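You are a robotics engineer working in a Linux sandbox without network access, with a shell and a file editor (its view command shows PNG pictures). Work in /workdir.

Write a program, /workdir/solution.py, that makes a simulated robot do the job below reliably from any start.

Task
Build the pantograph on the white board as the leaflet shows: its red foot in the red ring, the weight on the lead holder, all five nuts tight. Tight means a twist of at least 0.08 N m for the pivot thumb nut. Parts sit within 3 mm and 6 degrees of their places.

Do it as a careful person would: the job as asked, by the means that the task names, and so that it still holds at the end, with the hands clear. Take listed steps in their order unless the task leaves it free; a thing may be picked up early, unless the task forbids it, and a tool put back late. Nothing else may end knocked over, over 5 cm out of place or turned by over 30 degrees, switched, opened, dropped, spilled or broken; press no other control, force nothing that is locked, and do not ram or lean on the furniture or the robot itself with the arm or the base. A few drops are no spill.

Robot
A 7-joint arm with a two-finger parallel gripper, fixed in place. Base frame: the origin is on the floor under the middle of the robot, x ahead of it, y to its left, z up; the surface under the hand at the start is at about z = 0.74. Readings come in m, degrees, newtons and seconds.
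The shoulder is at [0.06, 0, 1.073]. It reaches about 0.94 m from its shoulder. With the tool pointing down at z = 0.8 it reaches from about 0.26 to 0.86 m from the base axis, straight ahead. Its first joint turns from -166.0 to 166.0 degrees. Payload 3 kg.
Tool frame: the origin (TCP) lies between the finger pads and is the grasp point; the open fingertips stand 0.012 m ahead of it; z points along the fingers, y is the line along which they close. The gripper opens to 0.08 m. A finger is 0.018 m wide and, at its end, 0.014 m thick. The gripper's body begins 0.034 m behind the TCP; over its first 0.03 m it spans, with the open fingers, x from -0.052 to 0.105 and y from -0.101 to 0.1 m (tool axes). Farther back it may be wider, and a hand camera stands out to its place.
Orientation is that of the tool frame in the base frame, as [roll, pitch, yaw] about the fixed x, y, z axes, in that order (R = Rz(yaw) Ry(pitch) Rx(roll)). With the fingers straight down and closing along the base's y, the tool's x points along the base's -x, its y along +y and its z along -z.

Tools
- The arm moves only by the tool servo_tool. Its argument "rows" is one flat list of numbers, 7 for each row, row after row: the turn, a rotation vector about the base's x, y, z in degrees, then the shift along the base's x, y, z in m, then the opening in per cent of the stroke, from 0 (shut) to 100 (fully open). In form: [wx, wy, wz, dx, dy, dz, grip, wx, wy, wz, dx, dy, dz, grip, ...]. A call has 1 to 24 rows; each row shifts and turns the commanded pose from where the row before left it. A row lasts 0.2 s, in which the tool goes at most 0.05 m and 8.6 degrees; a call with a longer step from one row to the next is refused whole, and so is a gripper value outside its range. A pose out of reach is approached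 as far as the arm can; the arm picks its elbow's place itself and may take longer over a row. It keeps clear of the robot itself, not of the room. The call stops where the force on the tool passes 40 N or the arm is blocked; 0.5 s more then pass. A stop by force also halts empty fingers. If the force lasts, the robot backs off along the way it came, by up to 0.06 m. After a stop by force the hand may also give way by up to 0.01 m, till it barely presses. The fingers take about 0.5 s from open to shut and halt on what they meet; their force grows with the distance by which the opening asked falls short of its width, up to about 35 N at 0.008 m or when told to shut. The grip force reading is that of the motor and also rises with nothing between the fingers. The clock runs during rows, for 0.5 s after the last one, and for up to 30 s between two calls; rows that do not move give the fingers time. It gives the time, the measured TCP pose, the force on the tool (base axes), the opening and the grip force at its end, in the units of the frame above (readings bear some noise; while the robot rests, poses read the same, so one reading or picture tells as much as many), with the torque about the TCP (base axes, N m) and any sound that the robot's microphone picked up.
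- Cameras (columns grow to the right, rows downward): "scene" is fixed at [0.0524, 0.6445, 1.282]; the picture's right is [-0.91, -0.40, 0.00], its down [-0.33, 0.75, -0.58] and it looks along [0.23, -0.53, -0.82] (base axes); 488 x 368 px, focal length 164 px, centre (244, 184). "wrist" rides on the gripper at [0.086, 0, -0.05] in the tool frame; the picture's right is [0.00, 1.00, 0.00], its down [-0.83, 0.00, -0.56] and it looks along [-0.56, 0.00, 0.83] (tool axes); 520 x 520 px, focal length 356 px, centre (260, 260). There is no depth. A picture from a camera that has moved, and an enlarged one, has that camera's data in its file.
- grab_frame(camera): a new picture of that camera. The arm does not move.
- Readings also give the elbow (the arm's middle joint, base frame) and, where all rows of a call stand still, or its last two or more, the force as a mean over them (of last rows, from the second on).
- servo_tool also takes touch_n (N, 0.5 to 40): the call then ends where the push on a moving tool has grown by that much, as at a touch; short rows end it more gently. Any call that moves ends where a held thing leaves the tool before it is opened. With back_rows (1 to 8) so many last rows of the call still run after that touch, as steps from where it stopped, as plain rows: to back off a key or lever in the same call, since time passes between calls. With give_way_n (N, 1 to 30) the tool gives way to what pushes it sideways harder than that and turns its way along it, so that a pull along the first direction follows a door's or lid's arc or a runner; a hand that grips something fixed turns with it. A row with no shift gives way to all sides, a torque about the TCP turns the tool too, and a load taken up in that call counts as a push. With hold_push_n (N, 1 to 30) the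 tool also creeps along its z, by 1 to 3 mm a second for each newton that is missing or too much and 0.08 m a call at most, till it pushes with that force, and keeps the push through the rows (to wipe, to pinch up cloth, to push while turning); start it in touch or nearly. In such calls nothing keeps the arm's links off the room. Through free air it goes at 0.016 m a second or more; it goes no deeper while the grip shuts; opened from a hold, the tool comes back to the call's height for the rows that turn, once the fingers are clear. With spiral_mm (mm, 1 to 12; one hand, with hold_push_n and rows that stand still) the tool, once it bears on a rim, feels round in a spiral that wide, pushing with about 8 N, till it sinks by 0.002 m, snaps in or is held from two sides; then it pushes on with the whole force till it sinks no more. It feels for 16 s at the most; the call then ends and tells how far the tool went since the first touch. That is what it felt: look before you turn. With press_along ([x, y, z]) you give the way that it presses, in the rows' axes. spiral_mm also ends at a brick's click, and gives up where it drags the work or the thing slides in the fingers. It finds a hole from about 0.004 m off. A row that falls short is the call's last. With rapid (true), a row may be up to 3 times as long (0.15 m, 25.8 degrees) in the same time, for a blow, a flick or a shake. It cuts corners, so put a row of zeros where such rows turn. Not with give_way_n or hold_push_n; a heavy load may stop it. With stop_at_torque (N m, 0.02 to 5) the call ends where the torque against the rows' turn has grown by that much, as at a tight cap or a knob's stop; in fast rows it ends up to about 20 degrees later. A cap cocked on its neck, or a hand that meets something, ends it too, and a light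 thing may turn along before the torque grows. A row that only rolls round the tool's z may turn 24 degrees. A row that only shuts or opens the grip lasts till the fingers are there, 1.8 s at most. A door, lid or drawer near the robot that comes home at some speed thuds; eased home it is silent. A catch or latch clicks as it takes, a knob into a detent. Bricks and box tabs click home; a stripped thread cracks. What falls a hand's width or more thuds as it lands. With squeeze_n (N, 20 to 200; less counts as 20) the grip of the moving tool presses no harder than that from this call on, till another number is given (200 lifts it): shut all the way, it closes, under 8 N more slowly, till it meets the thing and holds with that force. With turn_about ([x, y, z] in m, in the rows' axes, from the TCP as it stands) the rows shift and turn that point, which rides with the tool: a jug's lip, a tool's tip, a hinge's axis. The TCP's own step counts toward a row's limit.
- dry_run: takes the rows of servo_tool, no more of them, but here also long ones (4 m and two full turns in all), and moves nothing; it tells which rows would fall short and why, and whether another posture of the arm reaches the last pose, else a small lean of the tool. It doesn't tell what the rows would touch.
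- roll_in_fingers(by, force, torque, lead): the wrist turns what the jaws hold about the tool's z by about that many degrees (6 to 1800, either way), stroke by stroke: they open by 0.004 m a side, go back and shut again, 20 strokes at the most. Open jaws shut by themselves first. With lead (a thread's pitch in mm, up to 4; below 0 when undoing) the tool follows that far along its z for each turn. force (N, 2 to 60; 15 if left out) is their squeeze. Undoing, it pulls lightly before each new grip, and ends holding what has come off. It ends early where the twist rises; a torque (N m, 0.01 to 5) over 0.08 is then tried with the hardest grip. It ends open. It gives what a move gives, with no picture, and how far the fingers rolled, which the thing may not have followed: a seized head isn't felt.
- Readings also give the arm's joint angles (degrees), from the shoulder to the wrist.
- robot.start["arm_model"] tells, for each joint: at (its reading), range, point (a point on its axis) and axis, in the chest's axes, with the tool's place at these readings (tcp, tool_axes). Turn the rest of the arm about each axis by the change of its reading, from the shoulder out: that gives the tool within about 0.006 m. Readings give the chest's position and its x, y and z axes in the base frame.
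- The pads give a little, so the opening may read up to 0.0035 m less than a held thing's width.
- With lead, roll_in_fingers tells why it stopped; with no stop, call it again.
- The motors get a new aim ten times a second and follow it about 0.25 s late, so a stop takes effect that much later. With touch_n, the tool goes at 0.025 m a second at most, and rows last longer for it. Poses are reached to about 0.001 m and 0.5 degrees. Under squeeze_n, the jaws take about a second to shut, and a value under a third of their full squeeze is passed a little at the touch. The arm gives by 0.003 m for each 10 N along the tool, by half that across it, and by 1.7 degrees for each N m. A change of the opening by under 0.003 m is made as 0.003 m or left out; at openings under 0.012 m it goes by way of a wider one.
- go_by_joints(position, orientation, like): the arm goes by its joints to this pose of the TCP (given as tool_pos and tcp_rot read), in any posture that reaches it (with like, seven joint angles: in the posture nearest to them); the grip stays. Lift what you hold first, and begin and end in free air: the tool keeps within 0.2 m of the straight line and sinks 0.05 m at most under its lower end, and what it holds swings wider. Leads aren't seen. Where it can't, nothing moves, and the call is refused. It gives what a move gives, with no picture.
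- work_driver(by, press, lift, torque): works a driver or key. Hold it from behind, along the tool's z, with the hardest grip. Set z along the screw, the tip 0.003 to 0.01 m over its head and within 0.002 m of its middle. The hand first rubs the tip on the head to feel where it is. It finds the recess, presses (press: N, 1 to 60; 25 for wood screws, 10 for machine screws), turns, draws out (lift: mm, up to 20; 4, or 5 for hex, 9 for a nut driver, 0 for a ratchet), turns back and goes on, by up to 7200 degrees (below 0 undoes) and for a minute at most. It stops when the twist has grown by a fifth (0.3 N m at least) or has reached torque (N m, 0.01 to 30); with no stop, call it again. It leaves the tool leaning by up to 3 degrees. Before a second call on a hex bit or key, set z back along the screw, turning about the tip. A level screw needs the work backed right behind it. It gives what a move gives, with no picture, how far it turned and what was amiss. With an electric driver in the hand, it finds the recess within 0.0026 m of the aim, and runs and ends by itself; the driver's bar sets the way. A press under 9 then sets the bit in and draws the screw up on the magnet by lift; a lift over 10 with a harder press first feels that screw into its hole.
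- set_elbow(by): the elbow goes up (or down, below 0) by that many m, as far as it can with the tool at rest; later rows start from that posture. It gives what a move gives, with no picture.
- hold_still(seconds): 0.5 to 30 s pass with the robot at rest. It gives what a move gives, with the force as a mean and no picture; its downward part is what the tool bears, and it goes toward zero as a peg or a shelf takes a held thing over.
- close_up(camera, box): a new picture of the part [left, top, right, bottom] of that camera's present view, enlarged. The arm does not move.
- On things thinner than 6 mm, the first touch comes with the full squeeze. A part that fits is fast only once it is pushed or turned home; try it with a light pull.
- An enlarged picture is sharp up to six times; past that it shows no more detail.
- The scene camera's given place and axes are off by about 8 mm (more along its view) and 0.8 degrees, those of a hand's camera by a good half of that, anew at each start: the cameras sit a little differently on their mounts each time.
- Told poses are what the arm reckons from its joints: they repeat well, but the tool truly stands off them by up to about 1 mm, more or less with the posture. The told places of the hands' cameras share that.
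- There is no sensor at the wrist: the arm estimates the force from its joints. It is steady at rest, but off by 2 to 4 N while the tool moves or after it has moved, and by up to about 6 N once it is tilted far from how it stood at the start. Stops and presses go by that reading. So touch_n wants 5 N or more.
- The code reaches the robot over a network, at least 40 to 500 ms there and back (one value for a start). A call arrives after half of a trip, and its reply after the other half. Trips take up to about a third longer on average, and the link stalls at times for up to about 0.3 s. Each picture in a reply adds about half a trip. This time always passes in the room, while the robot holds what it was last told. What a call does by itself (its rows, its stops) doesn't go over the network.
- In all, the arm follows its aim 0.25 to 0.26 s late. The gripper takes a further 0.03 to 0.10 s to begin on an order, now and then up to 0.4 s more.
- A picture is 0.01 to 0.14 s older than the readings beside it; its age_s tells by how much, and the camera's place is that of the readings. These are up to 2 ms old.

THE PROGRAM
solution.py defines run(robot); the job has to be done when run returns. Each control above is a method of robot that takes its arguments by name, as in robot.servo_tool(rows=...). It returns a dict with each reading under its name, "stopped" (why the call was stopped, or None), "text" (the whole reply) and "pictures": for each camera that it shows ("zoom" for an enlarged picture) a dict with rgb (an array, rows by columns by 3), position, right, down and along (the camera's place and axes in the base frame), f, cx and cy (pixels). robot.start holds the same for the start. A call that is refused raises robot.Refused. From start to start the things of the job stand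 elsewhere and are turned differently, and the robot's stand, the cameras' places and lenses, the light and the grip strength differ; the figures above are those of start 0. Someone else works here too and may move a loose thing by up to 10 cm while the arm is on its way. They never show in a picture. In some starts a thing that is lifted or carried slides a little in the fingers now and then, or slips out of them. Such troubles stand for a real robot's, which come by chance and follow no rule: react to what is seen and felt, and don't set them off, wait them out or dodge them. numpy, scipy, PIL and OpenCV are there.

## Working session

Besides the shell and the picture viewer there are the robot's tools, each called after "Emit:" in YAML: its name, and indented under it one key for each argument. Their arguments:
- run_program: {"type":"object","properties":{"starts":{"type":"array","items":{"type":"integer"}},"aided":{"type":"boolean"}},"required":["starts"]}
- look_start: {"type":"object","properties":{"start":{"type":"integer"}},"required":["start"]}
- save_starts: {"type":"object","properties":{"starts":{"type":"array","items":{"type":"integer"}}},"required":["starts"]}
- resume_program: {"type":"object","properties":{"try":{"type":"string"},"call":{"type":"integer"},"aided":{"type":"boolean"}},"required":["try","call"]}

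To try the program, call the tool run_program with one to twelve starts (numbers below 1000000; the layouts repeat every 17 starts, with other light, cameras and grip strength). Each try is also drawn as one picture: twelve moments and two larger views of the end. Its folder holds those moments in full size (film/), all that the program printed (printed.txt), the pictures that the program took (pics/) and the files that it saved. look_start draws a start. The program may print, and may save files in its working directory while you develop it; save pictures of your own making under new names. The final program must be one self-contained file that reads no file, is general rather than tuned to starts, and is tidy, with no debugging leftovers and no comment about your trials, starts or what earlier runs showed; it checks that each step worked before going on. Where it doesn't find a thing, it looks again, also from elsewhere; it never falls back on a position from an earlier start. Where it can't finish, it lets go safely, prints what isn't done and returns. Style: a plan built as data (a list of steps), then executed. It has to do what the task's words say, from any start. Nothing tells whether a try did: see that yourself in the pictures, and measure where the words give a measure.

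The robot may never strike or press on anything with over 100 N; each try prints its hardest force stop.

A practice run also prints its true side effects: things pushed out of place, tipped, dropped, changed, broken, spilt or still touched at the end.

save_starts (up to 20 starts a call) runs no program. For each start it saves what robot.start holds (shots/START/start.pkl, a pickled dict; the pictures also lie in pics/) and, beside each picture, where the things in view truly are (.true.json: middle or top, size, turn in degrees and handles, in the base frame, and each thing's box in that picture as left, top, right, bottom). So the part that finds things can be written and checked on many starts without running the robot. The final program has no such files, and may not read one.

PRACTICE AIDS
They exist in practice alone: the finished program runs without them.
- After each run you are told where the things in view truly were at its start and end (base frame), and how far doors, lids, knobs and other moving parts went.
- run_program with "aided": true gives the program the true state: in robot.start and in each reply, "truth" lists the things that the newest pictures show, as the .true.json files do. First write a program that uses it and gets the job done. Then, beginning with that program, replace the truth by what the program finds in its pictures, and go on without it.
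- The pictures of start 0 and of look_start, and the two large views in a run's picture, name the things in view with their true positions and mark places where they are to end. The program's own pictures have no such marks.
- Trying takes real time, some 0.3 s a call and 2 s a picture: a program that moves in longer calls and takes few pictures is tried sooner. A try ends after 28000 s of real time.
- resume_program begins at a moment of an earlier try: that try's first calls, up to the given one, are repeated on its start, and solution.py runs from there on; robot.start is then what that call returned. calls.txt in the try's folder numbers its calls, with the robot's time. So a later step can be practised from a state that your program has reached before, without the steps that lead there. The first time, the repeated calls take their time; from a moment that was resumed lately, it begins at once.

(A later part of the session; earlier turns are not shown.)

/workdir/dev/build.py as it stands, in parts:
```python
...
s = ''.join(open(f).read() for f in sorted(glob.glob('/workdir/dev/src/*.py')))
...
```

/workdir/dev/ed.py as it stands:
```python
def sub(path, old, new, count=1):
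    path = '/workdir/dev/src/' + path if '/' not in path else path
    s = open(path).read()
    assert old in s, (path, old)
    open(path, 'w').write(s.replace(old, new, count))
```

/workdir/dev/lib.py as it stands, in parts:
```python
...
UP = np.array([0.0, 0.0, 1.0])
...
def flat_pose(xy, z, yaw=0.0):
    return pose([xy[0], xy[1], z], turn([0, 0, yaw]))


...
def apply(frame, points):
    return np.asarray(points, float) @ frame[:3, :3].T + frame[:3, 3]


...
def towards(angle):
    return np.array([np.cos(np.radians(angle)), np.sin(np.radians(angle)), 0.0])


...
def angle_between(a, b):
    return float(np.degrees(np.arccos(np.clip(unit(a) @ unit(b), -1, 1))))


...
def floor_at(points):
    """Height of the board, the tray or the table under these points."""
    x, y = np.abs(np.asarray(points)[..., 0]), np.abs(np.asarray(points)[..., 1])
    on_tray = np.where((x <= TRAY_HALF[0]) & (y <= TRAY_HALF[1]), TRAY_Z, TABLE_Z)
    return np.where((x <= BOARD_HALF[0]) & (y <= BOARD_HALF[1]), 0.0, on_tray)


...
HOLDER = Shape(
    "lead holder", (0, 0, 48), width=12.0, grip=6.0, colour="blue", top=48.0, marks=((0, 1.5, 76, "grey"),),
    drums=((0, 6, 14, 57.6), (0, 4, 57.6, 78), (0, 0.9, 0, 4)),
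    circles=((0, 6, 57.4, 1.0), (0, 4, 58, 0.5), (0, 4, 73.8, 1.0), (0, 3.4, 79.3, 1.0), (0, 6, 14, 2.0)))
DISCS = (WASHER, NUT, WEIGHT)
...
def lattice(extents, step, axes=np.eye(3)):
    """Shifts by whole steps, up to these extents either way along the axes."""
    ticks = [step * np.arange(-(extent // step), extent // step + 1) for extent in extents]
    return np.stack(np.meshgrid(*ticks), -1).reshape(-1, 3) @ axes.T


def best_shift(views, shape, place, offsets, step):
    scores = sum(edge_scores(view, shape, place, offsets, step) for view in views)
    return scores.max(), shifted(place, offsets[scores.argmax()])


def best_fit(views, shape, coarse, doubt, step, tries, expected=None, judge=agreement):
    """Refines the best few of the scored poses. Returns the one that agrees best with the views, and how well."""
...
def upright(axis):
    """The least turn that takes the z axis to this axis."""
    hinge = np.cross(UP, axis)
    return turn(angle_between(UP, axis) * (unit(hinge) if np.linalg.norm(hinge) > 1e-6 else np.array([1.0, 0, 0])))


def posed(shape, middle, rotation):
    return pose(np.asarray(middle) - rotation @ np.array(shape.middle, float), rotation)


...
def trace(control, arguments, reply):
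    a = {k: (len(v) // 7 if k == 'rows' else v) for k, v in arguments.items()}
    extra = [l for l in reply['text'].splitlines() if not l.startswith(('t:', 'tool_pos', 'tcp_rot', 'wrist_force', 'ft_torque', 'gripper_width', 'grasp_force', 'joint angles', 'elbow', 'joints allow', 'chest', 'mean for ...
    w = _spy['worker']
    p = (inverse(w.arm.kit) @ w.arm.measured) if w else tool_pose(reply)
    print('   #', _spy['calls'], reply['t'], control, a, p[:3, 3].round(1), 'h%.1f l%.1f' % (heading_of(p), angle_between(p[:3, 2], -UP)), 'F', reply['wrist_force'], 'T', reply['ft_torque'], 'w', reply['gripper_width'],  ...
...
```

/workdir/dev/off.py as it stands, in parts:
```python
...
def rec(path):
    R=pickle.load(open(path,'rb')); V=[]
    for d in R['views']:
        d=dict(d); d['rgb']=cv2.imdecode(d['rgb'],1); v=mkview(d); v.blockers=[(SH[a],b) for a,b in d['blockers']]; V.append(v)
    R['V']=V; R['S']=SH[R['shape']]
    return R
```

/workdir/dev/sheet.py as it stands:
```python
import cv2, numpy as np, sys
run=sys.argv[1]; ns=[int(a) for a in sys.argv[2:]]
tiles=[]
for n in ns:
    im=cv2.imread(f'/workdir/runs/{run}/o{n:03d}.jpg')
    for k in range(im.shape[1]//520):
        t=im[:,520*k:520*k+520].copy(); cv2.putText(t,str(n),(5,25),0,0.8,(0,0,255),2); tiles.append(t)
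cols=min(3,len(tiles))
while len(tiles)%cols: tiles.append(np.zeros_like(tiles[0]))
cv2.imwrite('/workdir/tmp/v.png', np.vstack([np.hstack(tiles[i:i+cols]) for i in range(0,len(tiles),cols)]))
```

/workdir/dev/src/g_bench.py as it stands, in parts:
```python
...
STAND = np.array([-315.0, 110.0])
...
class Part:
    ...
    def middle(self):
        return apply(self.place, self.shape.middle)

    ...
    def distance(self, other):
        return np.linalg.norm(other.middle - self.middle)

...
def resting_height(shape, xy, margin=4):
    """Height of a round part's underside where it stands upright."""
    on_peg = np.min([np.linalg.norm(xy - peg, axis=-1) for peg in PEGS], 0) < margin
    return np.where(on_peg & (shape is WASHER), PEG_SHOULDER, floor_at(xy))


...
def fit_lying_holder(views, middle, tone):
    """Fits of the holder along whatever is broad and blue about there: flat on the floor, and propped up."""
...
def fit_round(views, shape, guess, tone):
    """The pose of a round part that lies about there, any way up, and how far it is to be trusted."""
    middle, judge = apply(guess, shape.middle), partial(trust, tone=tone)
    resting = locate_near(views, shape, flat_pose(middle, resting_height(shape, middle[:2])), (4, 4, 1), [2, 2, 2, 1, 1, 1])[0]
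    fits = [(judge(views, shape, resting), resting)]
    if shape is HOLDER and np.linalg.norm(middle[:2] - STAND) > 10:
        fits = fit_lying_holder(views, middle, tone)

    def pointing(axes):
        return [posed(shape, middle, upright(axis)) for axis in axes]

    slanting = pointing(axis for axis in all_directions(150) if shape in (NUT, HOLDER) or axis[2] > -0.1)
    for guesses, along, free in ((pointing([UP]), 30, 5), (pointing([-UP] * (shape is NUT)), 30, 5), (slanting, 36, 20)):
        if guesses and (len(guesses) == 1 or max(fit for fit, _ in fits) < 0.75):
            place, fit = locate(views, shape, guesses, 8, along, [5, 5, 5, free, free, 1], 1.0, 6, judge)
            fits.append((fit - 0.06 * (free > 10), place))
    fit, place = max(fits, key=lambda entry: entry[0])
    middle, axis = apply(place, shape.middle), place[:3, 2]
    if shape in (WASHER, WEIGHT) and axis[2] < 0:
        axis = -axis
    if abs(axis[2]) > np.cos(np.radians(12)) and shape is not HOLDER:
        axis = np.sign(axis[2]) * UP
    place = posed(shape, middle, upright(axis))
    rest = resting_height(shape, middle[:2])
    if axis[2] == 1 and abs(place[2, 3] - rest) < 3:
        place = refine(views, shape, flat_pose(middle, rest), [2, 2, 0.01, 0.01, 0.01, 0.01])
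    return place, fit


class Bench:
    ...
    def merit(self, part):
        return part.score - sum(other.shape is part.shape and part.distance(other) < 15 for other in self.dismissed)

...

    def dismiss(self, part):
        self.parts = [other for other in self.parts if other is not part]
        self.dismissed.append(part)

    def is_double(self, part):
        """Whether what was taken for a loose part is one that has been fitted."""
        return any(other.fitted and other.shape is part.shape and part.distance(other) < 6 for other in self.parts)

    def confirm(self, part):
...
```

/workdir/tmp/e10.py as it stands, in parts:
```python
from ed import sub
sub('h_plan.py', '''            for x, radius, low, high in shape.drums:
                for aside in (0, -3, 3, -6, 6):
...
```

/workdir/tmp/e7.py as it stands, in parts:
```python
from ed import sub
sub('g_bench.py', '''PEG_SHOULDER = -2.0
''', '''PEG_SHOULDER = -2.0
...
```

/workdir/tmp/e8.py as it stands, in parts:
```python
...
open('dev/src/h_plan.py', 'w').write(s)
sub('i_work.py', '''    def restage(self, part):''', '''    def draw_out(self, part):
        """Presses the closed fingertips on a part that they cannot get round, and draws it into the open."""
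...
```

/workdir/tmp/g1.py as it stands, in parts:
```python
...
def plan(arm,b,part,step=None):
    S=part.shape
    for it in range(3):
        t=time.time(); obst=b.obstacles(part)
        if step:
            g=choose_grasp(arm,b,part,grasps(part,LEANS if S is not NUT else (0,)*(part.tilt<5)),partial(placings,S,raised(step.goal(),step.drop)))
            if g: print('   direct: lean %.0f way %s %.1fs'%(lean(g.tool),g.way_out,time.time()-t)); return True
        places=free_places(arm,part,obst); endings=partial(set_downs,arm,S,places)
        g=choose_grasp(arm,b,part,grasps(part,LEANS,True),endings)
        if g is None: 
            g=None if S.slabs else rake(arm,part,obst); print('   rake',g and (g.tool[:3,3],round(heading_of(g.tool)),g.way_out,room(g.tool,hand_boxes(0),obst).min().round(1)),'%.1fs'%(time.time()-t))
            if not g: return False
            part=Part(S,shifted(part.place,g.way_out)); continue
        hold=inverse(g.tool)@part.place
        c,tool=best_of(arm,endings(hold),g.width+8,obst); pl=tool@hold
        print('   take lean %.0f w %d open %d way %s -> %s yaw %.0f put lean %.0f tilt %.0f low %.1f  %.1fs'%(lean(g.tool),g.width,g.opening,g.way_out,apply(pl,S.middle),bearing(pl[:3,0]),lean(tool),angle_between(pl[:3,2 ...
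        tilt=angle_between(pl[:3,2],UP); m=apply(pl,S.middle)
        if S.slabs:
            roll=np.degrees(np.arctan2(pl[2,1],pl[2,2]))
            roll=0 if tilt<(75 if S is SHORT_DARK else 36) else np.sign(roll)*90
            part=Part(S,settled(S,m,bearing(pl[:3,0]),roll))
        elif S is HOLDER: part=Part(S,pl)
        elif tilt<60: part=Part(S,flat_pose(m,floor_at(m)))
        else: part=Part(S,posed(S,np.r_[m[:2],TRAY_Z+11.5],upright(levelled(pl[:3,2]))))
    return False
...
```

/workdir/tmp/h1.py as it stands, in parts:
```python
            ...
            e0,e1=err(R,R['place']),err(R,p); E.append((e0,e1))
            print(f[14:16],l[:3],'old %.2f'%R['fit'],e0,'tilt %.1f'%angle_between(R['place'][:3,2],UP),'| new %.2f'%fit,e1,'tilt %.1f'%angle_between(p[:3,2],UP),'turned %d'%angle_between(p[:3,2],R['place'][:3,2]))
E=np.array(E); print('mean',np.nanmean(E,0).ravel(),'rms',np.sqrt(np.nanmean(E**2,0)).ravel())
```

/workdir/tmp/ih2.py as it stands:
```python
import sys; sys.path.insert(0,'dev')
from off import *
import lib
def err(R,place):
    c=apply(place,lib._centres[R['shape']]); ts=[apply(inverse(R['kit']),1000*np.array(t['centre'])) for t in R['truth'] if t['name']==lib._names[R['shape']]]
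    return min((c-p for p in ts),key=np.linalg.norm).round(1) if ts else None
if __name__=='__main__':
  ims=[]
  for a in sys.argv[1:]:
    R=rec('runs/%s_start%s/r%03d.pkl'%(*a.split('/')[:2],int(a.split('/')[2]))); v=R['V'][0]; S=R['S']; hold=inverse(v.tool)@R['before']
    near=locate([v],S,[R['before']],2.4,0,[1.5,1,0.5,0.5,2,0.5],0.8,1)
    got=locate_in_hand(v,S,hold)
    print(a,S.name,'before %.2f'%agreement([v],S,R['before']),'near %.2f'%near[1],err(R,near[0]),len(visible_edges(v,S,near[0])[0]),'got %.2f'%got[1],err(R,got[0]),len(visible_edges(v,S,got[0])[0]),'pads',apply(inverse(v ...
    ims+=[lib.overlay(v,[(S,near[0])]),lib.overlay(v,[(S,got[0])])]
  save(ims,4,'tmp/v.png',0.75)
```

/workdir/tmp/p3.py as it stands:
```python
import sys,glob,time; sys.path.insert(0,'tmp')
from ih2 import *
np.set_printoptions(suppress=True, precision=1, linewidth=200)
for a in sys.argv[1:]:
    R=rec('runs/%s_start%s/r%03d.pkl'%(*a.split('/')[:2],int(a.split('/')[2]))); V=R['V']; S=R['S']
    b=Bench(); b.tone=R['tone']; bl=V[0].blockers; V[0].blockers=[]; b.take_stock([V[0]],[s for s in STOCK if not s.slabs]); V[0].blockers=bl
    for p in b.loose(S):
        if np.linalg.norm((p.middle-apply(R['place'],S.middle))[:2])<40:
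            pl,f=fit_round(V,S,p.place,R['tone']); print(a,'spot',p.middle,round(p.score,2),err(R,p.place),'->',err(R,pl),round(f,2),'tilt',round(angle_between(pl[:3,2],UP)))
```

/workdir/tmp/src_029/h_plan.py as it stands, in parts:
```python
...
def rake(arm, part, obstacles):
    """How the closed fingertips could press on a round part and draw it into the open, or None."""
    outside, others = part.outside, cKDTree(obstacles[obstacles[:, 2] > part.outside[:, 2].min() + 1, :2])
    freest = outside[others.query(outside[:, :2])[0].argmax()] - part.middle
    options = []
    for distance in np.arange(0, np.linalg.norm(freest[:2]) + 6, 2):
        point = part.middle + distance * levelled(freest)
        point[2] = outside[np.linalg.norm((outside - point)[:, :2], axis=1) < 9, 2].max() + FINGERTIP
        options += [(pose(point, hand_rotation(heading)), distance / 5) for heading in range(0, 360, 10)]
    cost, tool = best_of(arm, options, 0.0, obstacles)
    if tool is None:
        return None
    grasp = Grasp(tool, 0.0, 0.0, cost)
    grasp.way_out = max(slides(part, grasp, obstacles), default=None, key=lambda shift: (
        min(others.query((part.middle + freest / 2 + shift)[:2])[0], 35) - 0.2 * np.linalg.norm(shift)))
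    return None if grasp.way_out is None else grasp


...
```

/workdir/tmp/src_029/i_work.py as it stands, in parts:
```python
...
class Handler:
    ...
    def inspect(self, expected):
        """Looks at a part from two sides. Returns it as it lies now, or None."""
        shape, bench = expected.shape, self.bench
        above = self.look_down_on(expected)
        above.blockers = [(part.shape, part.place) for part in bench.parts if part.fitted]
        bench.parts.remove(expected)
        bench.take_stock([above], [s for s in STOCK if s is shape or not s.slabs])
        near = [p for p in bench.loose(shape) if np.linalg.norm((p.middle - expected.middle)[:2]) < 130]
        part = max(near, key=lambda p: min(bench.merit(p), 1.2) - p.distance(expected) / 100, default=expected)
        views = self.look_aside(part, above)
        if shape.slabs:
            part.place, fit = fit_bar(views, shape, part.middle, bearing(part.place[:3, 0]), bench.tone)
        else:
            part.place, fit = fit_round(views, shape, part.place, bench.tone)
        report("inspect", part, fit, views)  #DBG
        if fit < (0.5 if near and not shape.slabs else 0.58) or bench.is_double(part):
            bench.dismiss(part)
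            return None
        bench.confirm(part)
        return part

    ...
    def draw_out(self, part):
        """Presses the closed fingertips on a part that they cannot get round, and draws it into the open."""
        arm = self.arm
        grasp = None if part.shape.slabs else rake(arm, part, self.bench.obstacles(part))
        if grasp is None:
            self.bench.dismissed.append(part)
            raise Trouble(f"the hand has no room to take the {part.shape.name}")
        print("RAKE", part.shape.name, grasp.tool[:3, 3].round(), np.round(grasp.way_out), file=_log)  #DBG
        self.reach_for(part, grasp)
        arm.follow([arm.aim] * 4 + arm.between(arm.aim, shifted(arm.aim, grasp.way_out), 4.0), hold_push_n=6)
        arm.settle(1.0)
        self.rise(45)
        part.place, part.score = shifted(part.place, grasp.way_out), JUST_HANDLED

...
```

```bash
cd /workdir && grep -v '^   #' runs/029_start58/trace.txt | awk '/^17[0-9] /{f=1} /^228 /{f=0} f' | cut -c1-230
```

```text
170 seated nut fit 0.92 at [79.6 13.8 28.4] yaw -0.00 tilt 0.4 d [-0.25  0.01  2.41] [ 0.1   0.37 -0.  ] ERR [0.1 0.4 0.2] tilt 0 turn 65.0
171 seated nut fit 0.92 at [80.3 13.6 28.3] yaw -0.00 tilt 0.2 d [ 0.64 -0.2   2.3 ] [ 0.17 -0.04 -0.  ] ERR [0.7 0.2 0.1] tilt 0 turn 65.0
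bias (-0.2+0.21j) (-0.22+0.44j)
stroke 3 2.3
172 seated nut fit 0.94 at [79.8 13.7 27.4] yaw -0.00 tilt 0.2 d [-0.51  0.12  1.44] [ 0.04  0.23 -0.  ] ERR [ 0.9 -0.4  0.2] tilt 0 turn 156.0
173 seated nut fit 0.91 at [79.7 14.3 27.1] yaw -0.00 tilt 0.2 d [-0.17  0.6   1.09] [-0.04 -0.19 -0.  ] ERR [ 0.8  0.2 -0.1] tilt 0 turn 156.0
bias (-0.23+0.15j) (-0.24-0.4j)
stroke 4 1.09
174 seated nut fit 0.94 at [80.1 13.5 26.7] yaw -0.00 tilt 0.3 d [ 0.48 -0.77  0.66] [-0.    0.28 -0.  ] ERR [ 0.5  0.2 -0.6] tilt 0 turn -115.0
175 seated nut fit 0.93 at [80.4 13.5 26.5] yaw -0.00 tilt 0.1 d [ 0.29 -0.    0.46] [ 0.11 -0.08 -0.  ] ERR [ 0.8  0.2 -0.8] tilt 0 turn -115.0
bias (-0.27+0.17j) (-0.15+0.16j)
stroke 5 0.46
twist 0.0 h -92.9
176 seated nut fit 0.94 at [81.5 12.9 26.7] yaw 0.00 tilt 0.3 d [ 1.07 -0.6   0.65] [0.3  0.17 0.  ] ERR [1.2 0.3 0.4] tilt 1 turn 155.0
177 seated nut fit 0.91 at [81.6 12.6 26.8] yaw 0.00 tilt 0.5 d [ 0.1  -0.32  0.76] [0.45 0.24 0.  ] ERR [ 1.3 -0.   0.5] tilt 1 turn 155.0
bias (-0.24+0.12j) (0.2-0.11j)
stroke 6 0.76
twist 0.22 h -95.9
twist 0.34 h -98.2
TIGHT ERR [ 1.3 -0.   0.5] tilt 1 turn 153.0
STEP nut tight on the red stud
178 inspect nut fit 0.24 at [ 11.4 -55.2  -0. ] yaw 2.07 tilt 21.8 ERR [-67.1 -69.1 -26.7] tilt 1 turn 153.0
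179 inspect nut fit 0.09 at [-322.3  122.   -30.7] yaw 4.62 tilt 37.6 ERR [-29.1 143.6 -27.2] tilt 90 turn -134.0
180 inspect nut fit 0.37 at [-319.1  103.6    7.5] yaw -9.93 tilt 65.7 ERR [-25.8 133.8   8.7] tilt 90 turn -134.0
181 inspect nut fit 0.61 at [-314.3  113.8   -5. ] yaw 6.57 tilt 37.5 ERR [-25.5 141.   -1.4] tilt 90 turn -134.0
TROUBLE the hand has no room to take the nut
STEP nut tight on the red stud
182 inspect nut fit 0.21 at [-422.1   87.2   15.5] yaw -179.91 tilt 132.7 ERR [-126.   112.2   10.2] tilt 90 turn -134.0
183 inspect nut fit 0.18 at [-363.4   34.3   23.8] yaw -34.66 tilt 124.5 ERR [-73.5  54.7  19.1] tilt 90 turn -134.0
184 inspect nut fit 0.13 at [ 46.6 117.4  39.5] yaw -0.72 tilt 133.9 ERR [43.9  8.4  3.1] tilt 0 turn 5.0
stock [('weight', 0.8, -443, -214), ('washer', 0.8, -251, -212), ('washer', 1.0, -351, -214), ('weight', 1.5, 351, 115), ('weight', 0.8, 75, -113), ('weight', 0.7, 170, 117), ('nut', 1.1, -291, -25), ('lead holder', 0.3, -315, 110
stock [('weight', 1.1, 349, 115), ('nut', 1.0, -290, -26), ('weight', 0.8, -468, 122), ('nut', 0.7, -470, 122), ('nut', 0.5, -476, -154), ('lead holder', 0.3, -315, 110)]
185 inspect nut fit 0.14 at [-525.2  130.8   25.4] yaw 179.44 tilt 154.1 ERR [-230.9  155.8   18.8] tilt 90 turn -134.0
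186 inspect nut fit 0.07 at [-472.5 -147.6    0.3] yaw 37.87 tilt 86.1 ERR [-184.8 -118.1   -0.5] tilt 90 turn -134.0
stock [('weight', 0.8, -527, 131), ('weight', 0.8, -538, -213), ('weight', 1.6, 349, 116), ('nut', 0.6, -289, -26), ('lead holder', 0.3, -315, 110)]
187 inspect nut fit 0.16 at [-318.3  -63.9   17.7] yaw 7.30 tilt 48.2 ERR [-28.4 -34.8  20.4] tilt 90 turn -134.0
188 inspect nut fit 0.16 at [-418.8 -149.4    5.3] yaw -17.26 tilt 59.1 ERR [-123.6 -120.5    7.2] tilt 90 turn -134.0
TROUBLE no nut was found
STEP nut tight on the red stud
189 inspect nut fit 0.11 at [-444.7  -74.8   -8.7] yaw 56.88 tilt 86.3 ERR [-147.   -50.6   -9.5] tilt 90 turn -134.0
190 inspect nut fit 0.51 at [-281.8  -24.9    1. ] yaw -28.53 tilt 86.8 ERR [ 4.  -0.1  0.1] tilt 90 turn -134.0
RESTAGE nut 24.0 50 [0. 0. 0.]
191 before grasp nut fit 0.36 at [-281.7  -25.1    1.9] yaw -28.54 tilt 86.8 d [ 0.92 -0.17 -0.02] [-0.05 -0.   -0.  ] ERR [ 4.  -0.3  1. ] tilt 90 turn -134.0
TROUBLE the nut is no longer where it was
STEP nut tight on the red stud
registered [ 0.44  0.45 -0.  ]
192 review long pale bar fit 0.81 at [-155.6  -75.     8. ] yaw 48.47 tilt 0.3 d [-0.47 -2.27  0.53] [ 0.04 -0.25 -1.3 ] ERR [ 1.1 -0.4 -0.2] yaw 0.49 tilt 0
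193 review short pale bar fit 0.85 at [  0.4 -76.4   8. ] yaw 47.34 tilt 0.2 d [-0.82 -3.74  0.01] [-0.18  0.   -2.43] ERR [ 1.6 -1.4 -0.7] yaw 0.35 tilt 1
194 review long dark bar fit 0.96 at [  4.5 103.8  19. ] yaw -49.38 tilt 0.1 d [ 6.26  1.37 -0.  ] [0.06 0.   0.39] ERR [ 2.  -0.3 -0.7] yaw -0.37 tilt 0
195 review short dark bar fit 0.88 at [-76.5  15.2  19. ] yaw -49.78 tilt 0.3 d [ 1.78 -0.15 -0.28] [ 0.02  0.26 -0.01] ERR [ 2.   0.2 -1. ] yaw 0.23 tilt 0
196 review nut fit 0.78 at [-156.5  -75.2   14.9] yaw -0.08 tilt 0.2 d [-1.48 -0.23 -0.06] [ 0.18  0.09 -0.08] ERR [ 0.6 -0.6 -0.3] tilt 0 turn -18.0
197 review nut fit 0.84 at [-77.2  15.2  26. ] yaw 0.05 tilt 0.4 d [ 0.31 -1.47 -0.05] [ 0.36 -0.14  0.06] ERR [-0.   0.  -0.3] tilt 0 turn -173.0
198 review nut fit 0.87 at [  2.8 105.2  25.9] yaw -0.12 tilt 0.2 d [ 2.76 -3.03 -0.08] [ 0.06 -0.16 -0.12] ERR [ 0.7  1.  -0.3] tilt 0 turn 5.0
199 review nut fit 0.89 at [81.7 12.4 25.9] yaw -0.73 tilt 0.5 d [ 4.21 -4.24 -0.05] [ 0.45  0.28 -0.73] ERR [ 1.9  0.1 -0.3] tilt 1 turn 153.0
aside [5.   6.27 2.18 0.16]
200 before grasp long pale bar fit 0.91 at [-155.5  -75.2    8. ] yaw 48.71 tilt 0.3 d [-0.    0.3   0.03] [-0.   -0.01  0.23] ERR [ 0.8 -0.2 -0.2] yaw 0.72 tilt 0
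registered [-0.19 -2.27  0.  ]
201 review long pale bar fit 0.83 at [-155.2  -74.4    8. ] yaw 49.43 tilt 0.3 d [ 0.33 -0.19  0.53] [ 0.04 -0.25 -0.34] ERR [ 1.9 -1.4 -0.2] yaw 0.43 tilt 0
202 review short pale bar fit 0.81 at [  0.4 -75.4   8. ] yaw 49.47 tilt 0.2 d [-0.04 -0.91 -0.01] [-0.18  0.01 -0.3 ] ERR [ 1.1 -2.7 -0.7] yaw 0.47 tilt 0
203 review long dark bar fit 0.93 at [  0.4 106.8  19. ] yaw -49.05 tilt 0.1 d [ 1.33  0.94 -0.  ] [0.06 0.01 0.72] ERR [ 1.8 -2.7  0.3] yaw -0.05 tilt 0
204 review short dark bar fit 0.88 at [-77.5  16.5  19. ] yaw -49.59 tilt 0.3 d [ 0.05  0.12 -0.26] [0.02 0.26 0.18] ERR [ 1.6 -1.3  0. ] yaw 0.41 tilt 0
205 review nut fit 0.82 at [-156.2  -72.9   15. ] yaw -0.09 tilt 0.2 d [-1.22  2.05 -0.04] [ 0.2   0.07 -0.09] ERR [ 0.6 -0.5 -0.3] tilt 0 turn -18.0
206 review nut fit 0.89 at [-78.4  18.7  26. ] yaw 0.35 tilt 0.4 d [-0.95  1.99 -0.02] [ 0.35 -0.19  0.35] ERR [ 0.6  0.5 -0.2] tilt 0 turn -172.0
207 review nut fit 0.92 at [ -0.3 110.3  25.9] yaw -0.23 tilt 0.1 d [-0.33  2.06 -0.07] [-0.01 -0.14 -0.23] ERR [ 1.   0.3 -0.3] tilt 0 turn 6.0
208 review nut fit 0.92 at [78.1 18.5 26.1] yaw -0.73 tilt 0.5 d [0.61 1.79 0.06] [ 0.44  0.3  -0.73] ERR [ 1.6  0.3 -0.2] tilt 0 turn 155.0
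aside [0.9  1.22 2.45 0.31]
209 before grasp long dark bar fit 0.96 at [  0.9 107.2  19. ] yaw -49.05 tilt 0.1 d [-0.    0.57  0.08] [ 0.   -0.04  0.  ] ERR [ 2.3 -2.3  0.4] yaw -0.05 tilt 0
registered [-1.02  1.05  0.  ]
210 review long pale bar fit 0.82 at [-155.5  -74.8    8. ] yaw 49.51 tilt 0.3 d [-0.2  -0.05  0.53] [ 0.04 -0.25 -0.27] ERR [ 0.5 -0.7 -0.2] yaw 0.57 tilt 0
211 review short pale bar fit 0.81 at [  0.4 -75.6   8. ] yaw 49.47 tilt 0.2 d [-0.22 -0.99 -0.01] [-0.18  0.01 -0.3 ] ERR [ 0.1 -1.7 -0.7] yaw 0.53 tilt 0
212 review long dark bar fit 0.94 at [  0.4 107.3  19. ] yaw -49.55 tilt 0.1 d [0.94 0.18 0.06] [ 0.07 -0.03  0.22] ERR [ 0.7 -1.   0.3] yaw 0.51 tilt 0
213 review short dark bar fit 0.87 at [-77.5  16.2  19. ] yaw -49.51 tilt 0.3 d [ 0.34 -0.   -0.27] [0.02 0.26 0.27] ERR [ 0.7 -0.6  0. ] yaw 0.55 tilt 0
214 review nut fit 0.88 at [-155.3  -73.8   14.9] yaw -0.17 tilt 0.3 d [-0.27  1.17 -0.09] [ 0.25  0.03 -0.17] ERR [ 0.7 -0.5 -0.3] tilt 0 turn -18.0
215 review nut fit 0.85 at [-77.4  17.6  25.9] yaw 0.91 tilt 0.4 d [ 0.07  0.94 -0.09] [ 0.35 -0.25  0.91] ERR [ 0.6  0.4 -0.3] tilt 0 turn -172.0
216 review nut fit 0.90 at [  0.8 109.1  25.9] yaw -0.25 tilt 0.1 d [ 0.84  0.86 -0.08] [-0.07 -0.11 -0.25] ERR [ 1.   0.1 -0.3] tilt 0 turn 6.0
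217 review nut fit 0.90 at [79.1 17.2 26. ] yaw -0.73 tilt 0.5 d [ 1.61  0.55 -0.  ] [ 0.43  0.32 -0.73] ERR [ 1.6  0.2 -0.2] tilt 0 turn 155.0
aside [0.61 1.29 0.63 0.28]
218 inspect nut fit 0.15 at [-337.3   16.9   -3.1] yaw 0.00 tilt 0.0 ERR [-46.4  41.3   1.6] tilt 90 turn -134.0
stock [('weight', 0.8, -527, 131), ('weight', 0.8, -538, -213), ('weight', 1.6, 349, 116), ('nut', 0.8, -289, -25), ('weight', 0.7, -409, -213), ('nut', 0.5, -89, 2), ('nut', 0.5, -315, 127), ('nut', 0.5, -380, -98), ('lead holder
219 inspect nut fit 0.15 at [-94.3  -4.4  14.3] yaw -63.63 tilt 154.7 ERR [-17.7 -23.7 -23.4] tilt 0 turn -172.0
220 inspect nut fit 0.20 at [-58.8  34.1   0.5] yaw -0.37 tilt 12.5 ERR [ 19.6  18.2 -25.9] tilt 0 turn -172.0
221 inspect nut fit -0.01 at [-385.8 -103.7  -15.3] yaw 0.00 tilt 0.0 ERR [-94.9 -79.3 -10.6] tilt 90 turn -134.0
222 inspect nut fit 0.18 at [-415.4  -91.1    0.4] yaw -8.20 tilt 59.2 ERR [-129.5  -67.5    2.3] tilt 90 turn -134.0
stock [('weight', 1.1, 350, 116), ('nut', 1.0, -289, -26), ('weight', 0.7, -469, 120), ('nut', 0.7, -471, 119), ('lead holder', 0.3, -315, 110)]
223 inspect nut fit 0.09 at [-525.8  126.6   -7. ] yaw -70.56 tilt 99.8 ERR [-230.   154.2   -9.3] tilt 90 turn -134.0
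stock [('weight', 1.7, 351, 116), ('nut', 0.8, -291, -23), ('weight', 0.7, -443, -212), ('nut', 0.6, -309, 115), ('nut', 0.5, 380, -123), ('lead holder', 0.3, -315, 110)]
224 inspect nut fit 0.09 at [ 438.2 -147.5    5.4] yaw -150.59 tilt 105.0 ERR [ 354.9 -165.1  -28.4] tilt 0 turn 155.0
225 inspect nut fit 0.65 at [-294.9  -24.5   -0.5] yaw -4.63 tilt 80.8 ERR [ 2.  -0.  -0.8] tilt 90 turn -134.0
RESTAGE nut 24.0 27 [0. 0. 0.]
226 before grasp nut fit 0.63 at [-294.9  -24.7   -0.4] yaw -4.64 tilt 80.8 d [-0.09 -0.23 -0.02] [-0.03  0.02 -0.  ] ERR [ 2.  -0.2 -0.7] tilt 90 turn -134.0
227 in hand nut fit 0.99 at [-295.1  -25.    17.3] yaw -180.00 tilt 80.4 d [-0.26  0.06 -0.5 ] [-0.04  0.4  -0.  ] ERR [ 1.   0.1 -1. ] tilt 90 turn -134.0
```

```bash
cd /workdir && grep -E 'inspect nut|TROUBLE|RESTAGE|DROP|drop' runs/029_start58/trace.txt | head -24 | cut -c1-150; python3 tmp/p3.py 029/58/190 029/58/225 029/58/187 029/58/218
```

```text
FORCED DROP washer [-142.  -15.   85.]
TROUBLE the washer is not in the fingers
FORCED DROP washer [-219.  -52.   47.]
TROUBLE the washer is not in the fingers
TROUBLE the studs do not stand as far apart as the holes
084 inspect nut fit 0.86 at [356.5  42.6 -10. ] yaw 0.00 tilt 0.0 ERR [ 0.3 -0.7 -0.2] tilt 0 turn 79.0
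105 inspect nut fit 0.88 at [290.1  48.5 -10. ] yaw 0.00 tilt 0.0 ERR [ 1.2 -1.3 -0.2] tilt 0 turn -61.0
124 inspect nut fit 0.88 at [306.1 158.8 -10. ] yaw 0.00 tilt 0.0 ERR [ 0.7 -0.6 -0.2] tilt 0 turn 65.0
RESTAGE nut 24.0 12 [0. 0. 0.]
FORCED DROP nut [145.  29.  58.]
TROUBLE the nut is not in the fingers
127 inspect nut fit 0.89 at [185.8  63.   -0. ] yaw 0.00 tilt 0.0 ERR [ 0.8 -0.3 -0.2] tilt 0 turn 86.0
148 inspect nut fit 0.75 at [ 330.8 -168.8  -14.1] yaw -0.11 tilt 44.7 ERR [ 1.2 -0.7 -1.1] tilt 45 turn -165.0
RESTAGE nut 24.0 16 [0. 0. 0.]
151 inspect nut fit 0.90 at [ 395.2 -133.5  -10. ] yaw 0.00 tilt 0.0 ERR [ 0.4 -0.7 -0.2] tilt 0 turn 129.0
FORCED DROP nut [34. -8. 91.]
TROUBLE the nut is not in the fingers
155 inspect nut fit 0.77 at [ 87.  -41.   12.6] yaw 0.00 tilt 180.0 ERR [ 0.4 -0.6  0.4] tilt 180 turn 118.0
RESTAGE nut 24.0 20 [0. 0. 0.]
158 inspect nut fit 0.40 at [-285.2  -26.7    3.1] yaw -27.66 tilt 79.4 ERR [ 0.6 -2.4  3. ] tilt 90 turn -134.0
159 inspect nut fit 0.81 at [356.5 -81.9 -10. ] yaw -0.00 tilt 0.0 ERR [ 0.6 -0.8 -0.2] tilt 0 turn -137.0
178 inspect nut fit 0.24 at [ 11.4 -55.2  -0. ] yaw 2.07 tilt 21.8 ERR [-67.1 -69.1 -26.7] tilt 1 turn 153.0
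179 inspect nut fit 0.09 at [-322.3  122.   -30.7] yaw 4.62 tilt 37.6 ERR [-29.1 143.6 -27.2] tilt 90 turn -134.0
180 inspect nut fit 0.37 at [-319.1  103.6    7.5] yaw -9.93 tilt 65.7 ERR [-25.8 133.8   8.7] tilt 90 turn -134.0
029/58/190 spot [-291.  -18.   -3.] 0.56 [ 0.7  7.  -5.2] -> [ 3.9 -0.1  0.1] 0.48 tilt 87
029/58/225 spot [-289.  -26.   -3.] 0.86 [ 1.9 -1.6 -5.2] -> [ 2.  -0.  -0.8] 0.65 tilt 81
029/58/187 spot [-327.  -61.   -3.] 0.56 [-35.3 -36.   -5.2] -> [-37.  -36.6  -5.2] 0.16 tilt 0
029/58/218 spot [-344.   20.   -3.] 0.5 [-53.1  44.4  -5.2] -> [-46.4  41.3   1.6] 0.15 tilt 0
```

```bash
cd /workdir && grep -h 'inspect nut' runs/029_start*/trace.txt | awk '{ if ($5<0.72) print }' | grep -E 'ERR \[ *-?[0-9]\.[0-9]* +-?[0-9]\.' | cut -c1-130; python3 dev/sheet.py 029_start58 190 225 191 226
```

```text
082 inspect nut fit 0.70 at [290. 112. -10.] yaw 0.00 tilt 0.0 ERR [-0.9  0.4 -0.5] tilt 0 turn 49.0
158 inspect nut fit 0.40 at [-285.2  -26.7    3.1] yaw -27.66 tilt 79.4 ERR [ 0.6 -2.4  3. ] tilt 90 turn -134.0
190 inspect nut fit 0.51 at [-281.8  -24.9    1. ] yaw -28.53 tilt 86.8 ERR [ 4.  -0.1  0.1] tilt 90 turn -134.0
225 inspect nut fit 0.65 at [-294.9  -24.5   -0.5] yaw -4.63 tilt 80.8 ERR [ 2.  -0.  -0.8] tilt 90 turn -134.0
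127 inspect nut fit 0.69 at [ 267.8 -168.9  -13.5] yaw 0.57 tilt 38.5 ERR [ 0.  -0.1  0.6] tilt 42 turn -39.0
124 inspect nut fit 0.66 at [ 374.  -169.3   -9. ] yaw -6.45 tilt 90.4 ERR [-0.5  0.8 -1.9] tilt 90 turn -50.0
128 inspect nut fit 0.66 at [ 365.4 -171.6   -7.7] yaw 4.93 tilt 89.8 ERR [ 1.4  0.5 -0.2] tilt 90 turn 141.0
```

View /workdir/tmp/v.png

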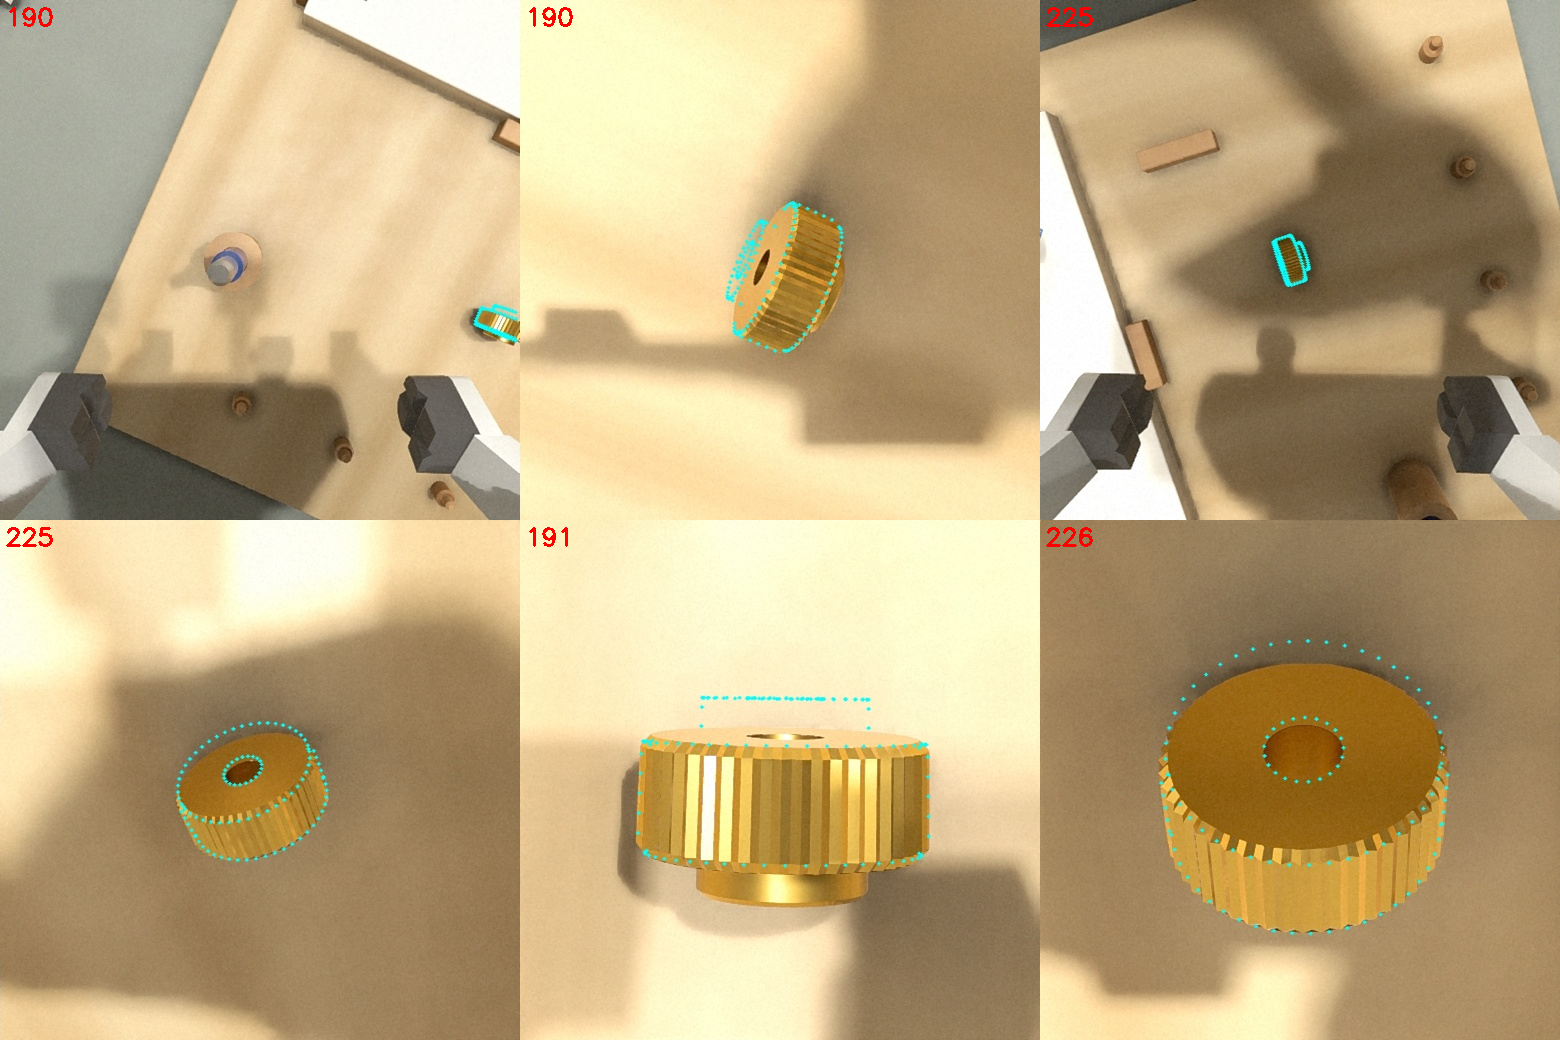

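```bash
cd /workdir && PYTHONPATH=dev python3 - <<'EOF'
from ed import sub
sub('g_bench.py', '''    def pointing(axes):
        return [posed(shape, middle, upright(axis)) for axis in axes]

''', '''    elif shape is not HOLDER and fits[0][0] < 0.75:
        hub = np.array([*middle[:2], floor_at(middle) + shape.width / 2])
        on_rim = [best_shift(views, shape, posed(shape, hub, upright(towards(angle))), lattice((12, 12, 0), 1.0), 1.0)
                  for angle in range(0, 360, 10)]
        fits.append(best_fit(views, shape, on_rim, [1, 1, 1, 2, 2, 1], 1.0, 8, judge=judge)[::-1])

    def pointing(axes):
        return [posed(shape, middle, upright(axis)) for axis in axes]

''')
sub('g_bench.py', '''        fits = fit_lying_holder(views, middle, tone)

    elif''', '''        fits = fit_lying_holder(views, middle, tone)
    elif''')
sub('g_bench.py', '''        return part.score - sum(other.shape is part.shape and part.distance(other) < 15 for other in self.dismissed)''',
'''        return part.score - sum(doubt for other, doubt in self.dismissed if other.shape is part.shape and part.distance(other) < 15)''')
sub('g_bench.py', '''    def dismiss(self, part):
        self.parts = [other for other in self.parts if other is not part]
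        self.dismissed.append(part)

    def is_double(self, part):
        """Whether what was taken for a loose part is one that has been fitted."""
        return any(other.fitted and other.shape is part.shape and part.distance(other) < 6 for other in self.parts)
''', '''    def dismiss(self, part, doubt):
        """Forgets the part, and marks down whatever is taken for one in its place later on."""
        self.parts = [other for other in self.parts if other is not part]
        self.dismissed.append((part, doubt))

    def is_double(self, part):
        """Whether what was taken for a loose part is one that has been fitted, or the holder's stand."""
        return (any(other.fitted and other.shape is part.shape and part.distance(other) < 6 for other in self.parts)
                or (part.shape in DISCS and np.linalg.norm(part.middle[:2] - STAND) < 14))
''')
sub('i_work.py', '''        if fit < (0.5 if near and not shape.slabs else 0.58) or bench.is_double(part):
            bench.dismiss(part)
            return None
''', '''        if bench.is_double(part):
            fit = 0.0
        if fit < (0.5 if near and not shape.slabs else 0.58):
            bench.dismiss(part, 1.0 if fit < 0.35 else 0.4)
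            return None
''')
sub('i_work.py', '''            self.bench.dismissed.append(part)
''', '''            self.bench.dismissed.append((part, 1.0))
''')
sub('h_plan.py', '''[:2])[0], 35) - 0.2''', '''[:2])[0], 45) - 0.2''')
EOF
python3 dev/build.py --lib; cat > tmp/n1.py <<'EOF'
import sys,glob,re,time; sys.path.insert(0,'dev'); sys.path.insert(0,'tmp')
from off import *
from ih2 import err
np.set_printoptions(suppress=True, precision=1, linewidth=200)
k=0
for f in sorted(glob.glob('runs/02[5-9]_start*/trace.txt')):
    for l in open(f):
        m=re.match(r'\d+ inspect (nut|washer|weight) fit ([-\d.]+).*ERR \[(.*?)\] tilt (\d+)',l)
        if m and 15<int(m[4])<165 and np.abs(np.array(m[3].split(),float)).max()<9:
            k+=1
            if k%2!=int(sys.argv[1]): continue
            R=rec(f.replace('trace.txt','r%s.pkl'%l[:3])); V=R['V']; S=R['S']
            if R.get('tone') is None: continue
            mid=apply(R['place'],S.middle); t=time.time()
            p,fit=fit_round(V,S,flat_pose(mid,resting_height(S,mid[:2])),R['tone'])
            print(f[5:16],l[:3],S.name,'true tilt',m[4],'old %.2f'%R['fit'],err(R,R['place']),'tilt %.0f'%angle_between(R['place'][:3,2],UP),'| new %.2f'%fit,err(R,p),'tilt %.0f'%angle_between(p[:3,2],UP),'turned %d'%angle_between(p[:3,2],R['place'][:3,2]),'%.1fs'%(time.time()-t))
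EOF
python3 tmp/n1.py 0 > tmp/o1.txt & python3 tmp/n1.py 1; wait; cat tmp/o1.txt
```

```text
025_start37 008 nut true tilt 51 old 0.68 [ 0.2 -1.7  1.8] tilt 46 | new 0.68 [ 0.1 -0.9  0.9] tilt 51 turned 5 2.0s
025_start41 008 nut true tilt 47 old 0.73 [-0.5 -0.8 -0.2] tilt 49 | new 0.73 [-0.4 -0.8 -0.2] tilt 48 turned 0 2.0s
025_start46 010 nut true tilt 90 old 0.77 [-0.2 -0.3  0.5] tilt 91 | new 0.83 [-0.2 -0.3  0.5] tilt 91 turned 0 0.7s
027_start55 089 nut true tilt 17 old 0.85 [-0.4 -0.5  1.3] tilt 16 | new 0.85 [-0.4 -0.5  1.3] tilt 16 turned 0 0.7s
027_start58 112 nut true tilt 44 old 0.65 [ 0.2 -0.9 -1.2] tilt 44 | new 0.65 [ 0.2 -0.9 -1.1] tilt 44 turned 0 1.9s
029_start54 137 nut true tilt 47 old 0.85 [ 0.6  0.2 -0. ] tilt 48 | new 0.84 [ 0.6  0.2 -0.1] tilt 48 turned 0 1.9s
029_start58 158 nut true tilt 90 old 0.40 [ 0.6 -2.4  3. ] tilt 79 | new 0.70 [ 0.9 -0.3 -0.7] tilt 87 turned 164 2.2s
029_start58 225 nut true tilt 90 old 0.65 [ 2.  -0.  -0.8] tilt 81 | new 0.81 [ 1.4 -0.1  0.2] tilt 91 turned 10 0.8s
029_start61 124 nut true tilt 90 old 0.66 [-0.5  0.8 -1.9] tilt 90 | new 0.67 [-0.3  0.4 -1.1] tilt 91 turned 0 1.9s
029_start63 171 nut true tilt 90 old 0.78 [ 0.1 -0.2 -0.6] tilt 91 | new 0.84 [ 0.1 -0.3 -0.5] tilt 91 turned 0 0.7s
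029_start67 138 nut true tilt 90 old 0.79 [ 0.6 -0.7 -0.3] tilt 90 | new 0.85 [ 0.7 -0.8 -0.1] tilt 90 turned 0 0.7s
025_start38 008 nut true tilt 21 old 0.81 [0.4 0.6 0.9] tilt 20 | new 0.80 [0.4 0.6 0.9] tilt 19 turned 0 0.8s
025_start44 008 nut true tilt 90 old 0.73 [-0.  -0.6  1.3] tilt 91 | new 0.81 [-0.1 -0.6  1.3] tilt 91 turned 0 0.7s
025_start50 008 nut true tilt 90 old 0.74 [ 0.5  0.  -0.6] tilt 91 | new 0.82 [ 0.4  0.  -0.6] tilt 91 turned 0 0.8s
027_start57 101 nut true tilt 90 old 0.64 [0.7 0.1 0.2] tilt 90 | new 0.73 [ 0.3 -0.1  0.6] tilt 89 turned 0 2.2s
027_start61 104 nut true tilt 90 old 0.65 [-0.5  0.5  0.3] tilt 91 | new 0.73 [-0.5  0.4  0.5] tilt 91 turned 0 1.9s
029_start58 148 nut true tilt 45 old 0.75 [ 1.2 -0.7 -1.1] tilt 45 | new 0.79 [ 1.2 -0.6 -1.3] tilt 45 turned 1 2.0s
029_start58 190 nut true tilt 90 old 0.51 [ 4.  -0.1  0.1] tilt 87 | new 0.77 [ 1.  -0.2  0.2] tilt 90 turned 177 0.8s
029_start59 127 nut true tilt 42 old 0.69 [ 0.  -0.1  0.6] tilt 39 | new 0.69 [-0.4  0.3  0.6] tilt 41 turned 3 1.9s
029_start63 128 nut true tilt 90 old 0.66 [ 1.4  0.5 -0.2] tilt 90 | new 0.75 [ 0.9  0.7 -0.8] tilt 91 turned 1 1.9s
029_start66 152 nut true tilt 22 old 0.88 [-0.1  0.6  0.6] tilt 20 | new 0.88 [-0.   0.6  0.6] tilt 20 turned 0 0.7s
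```

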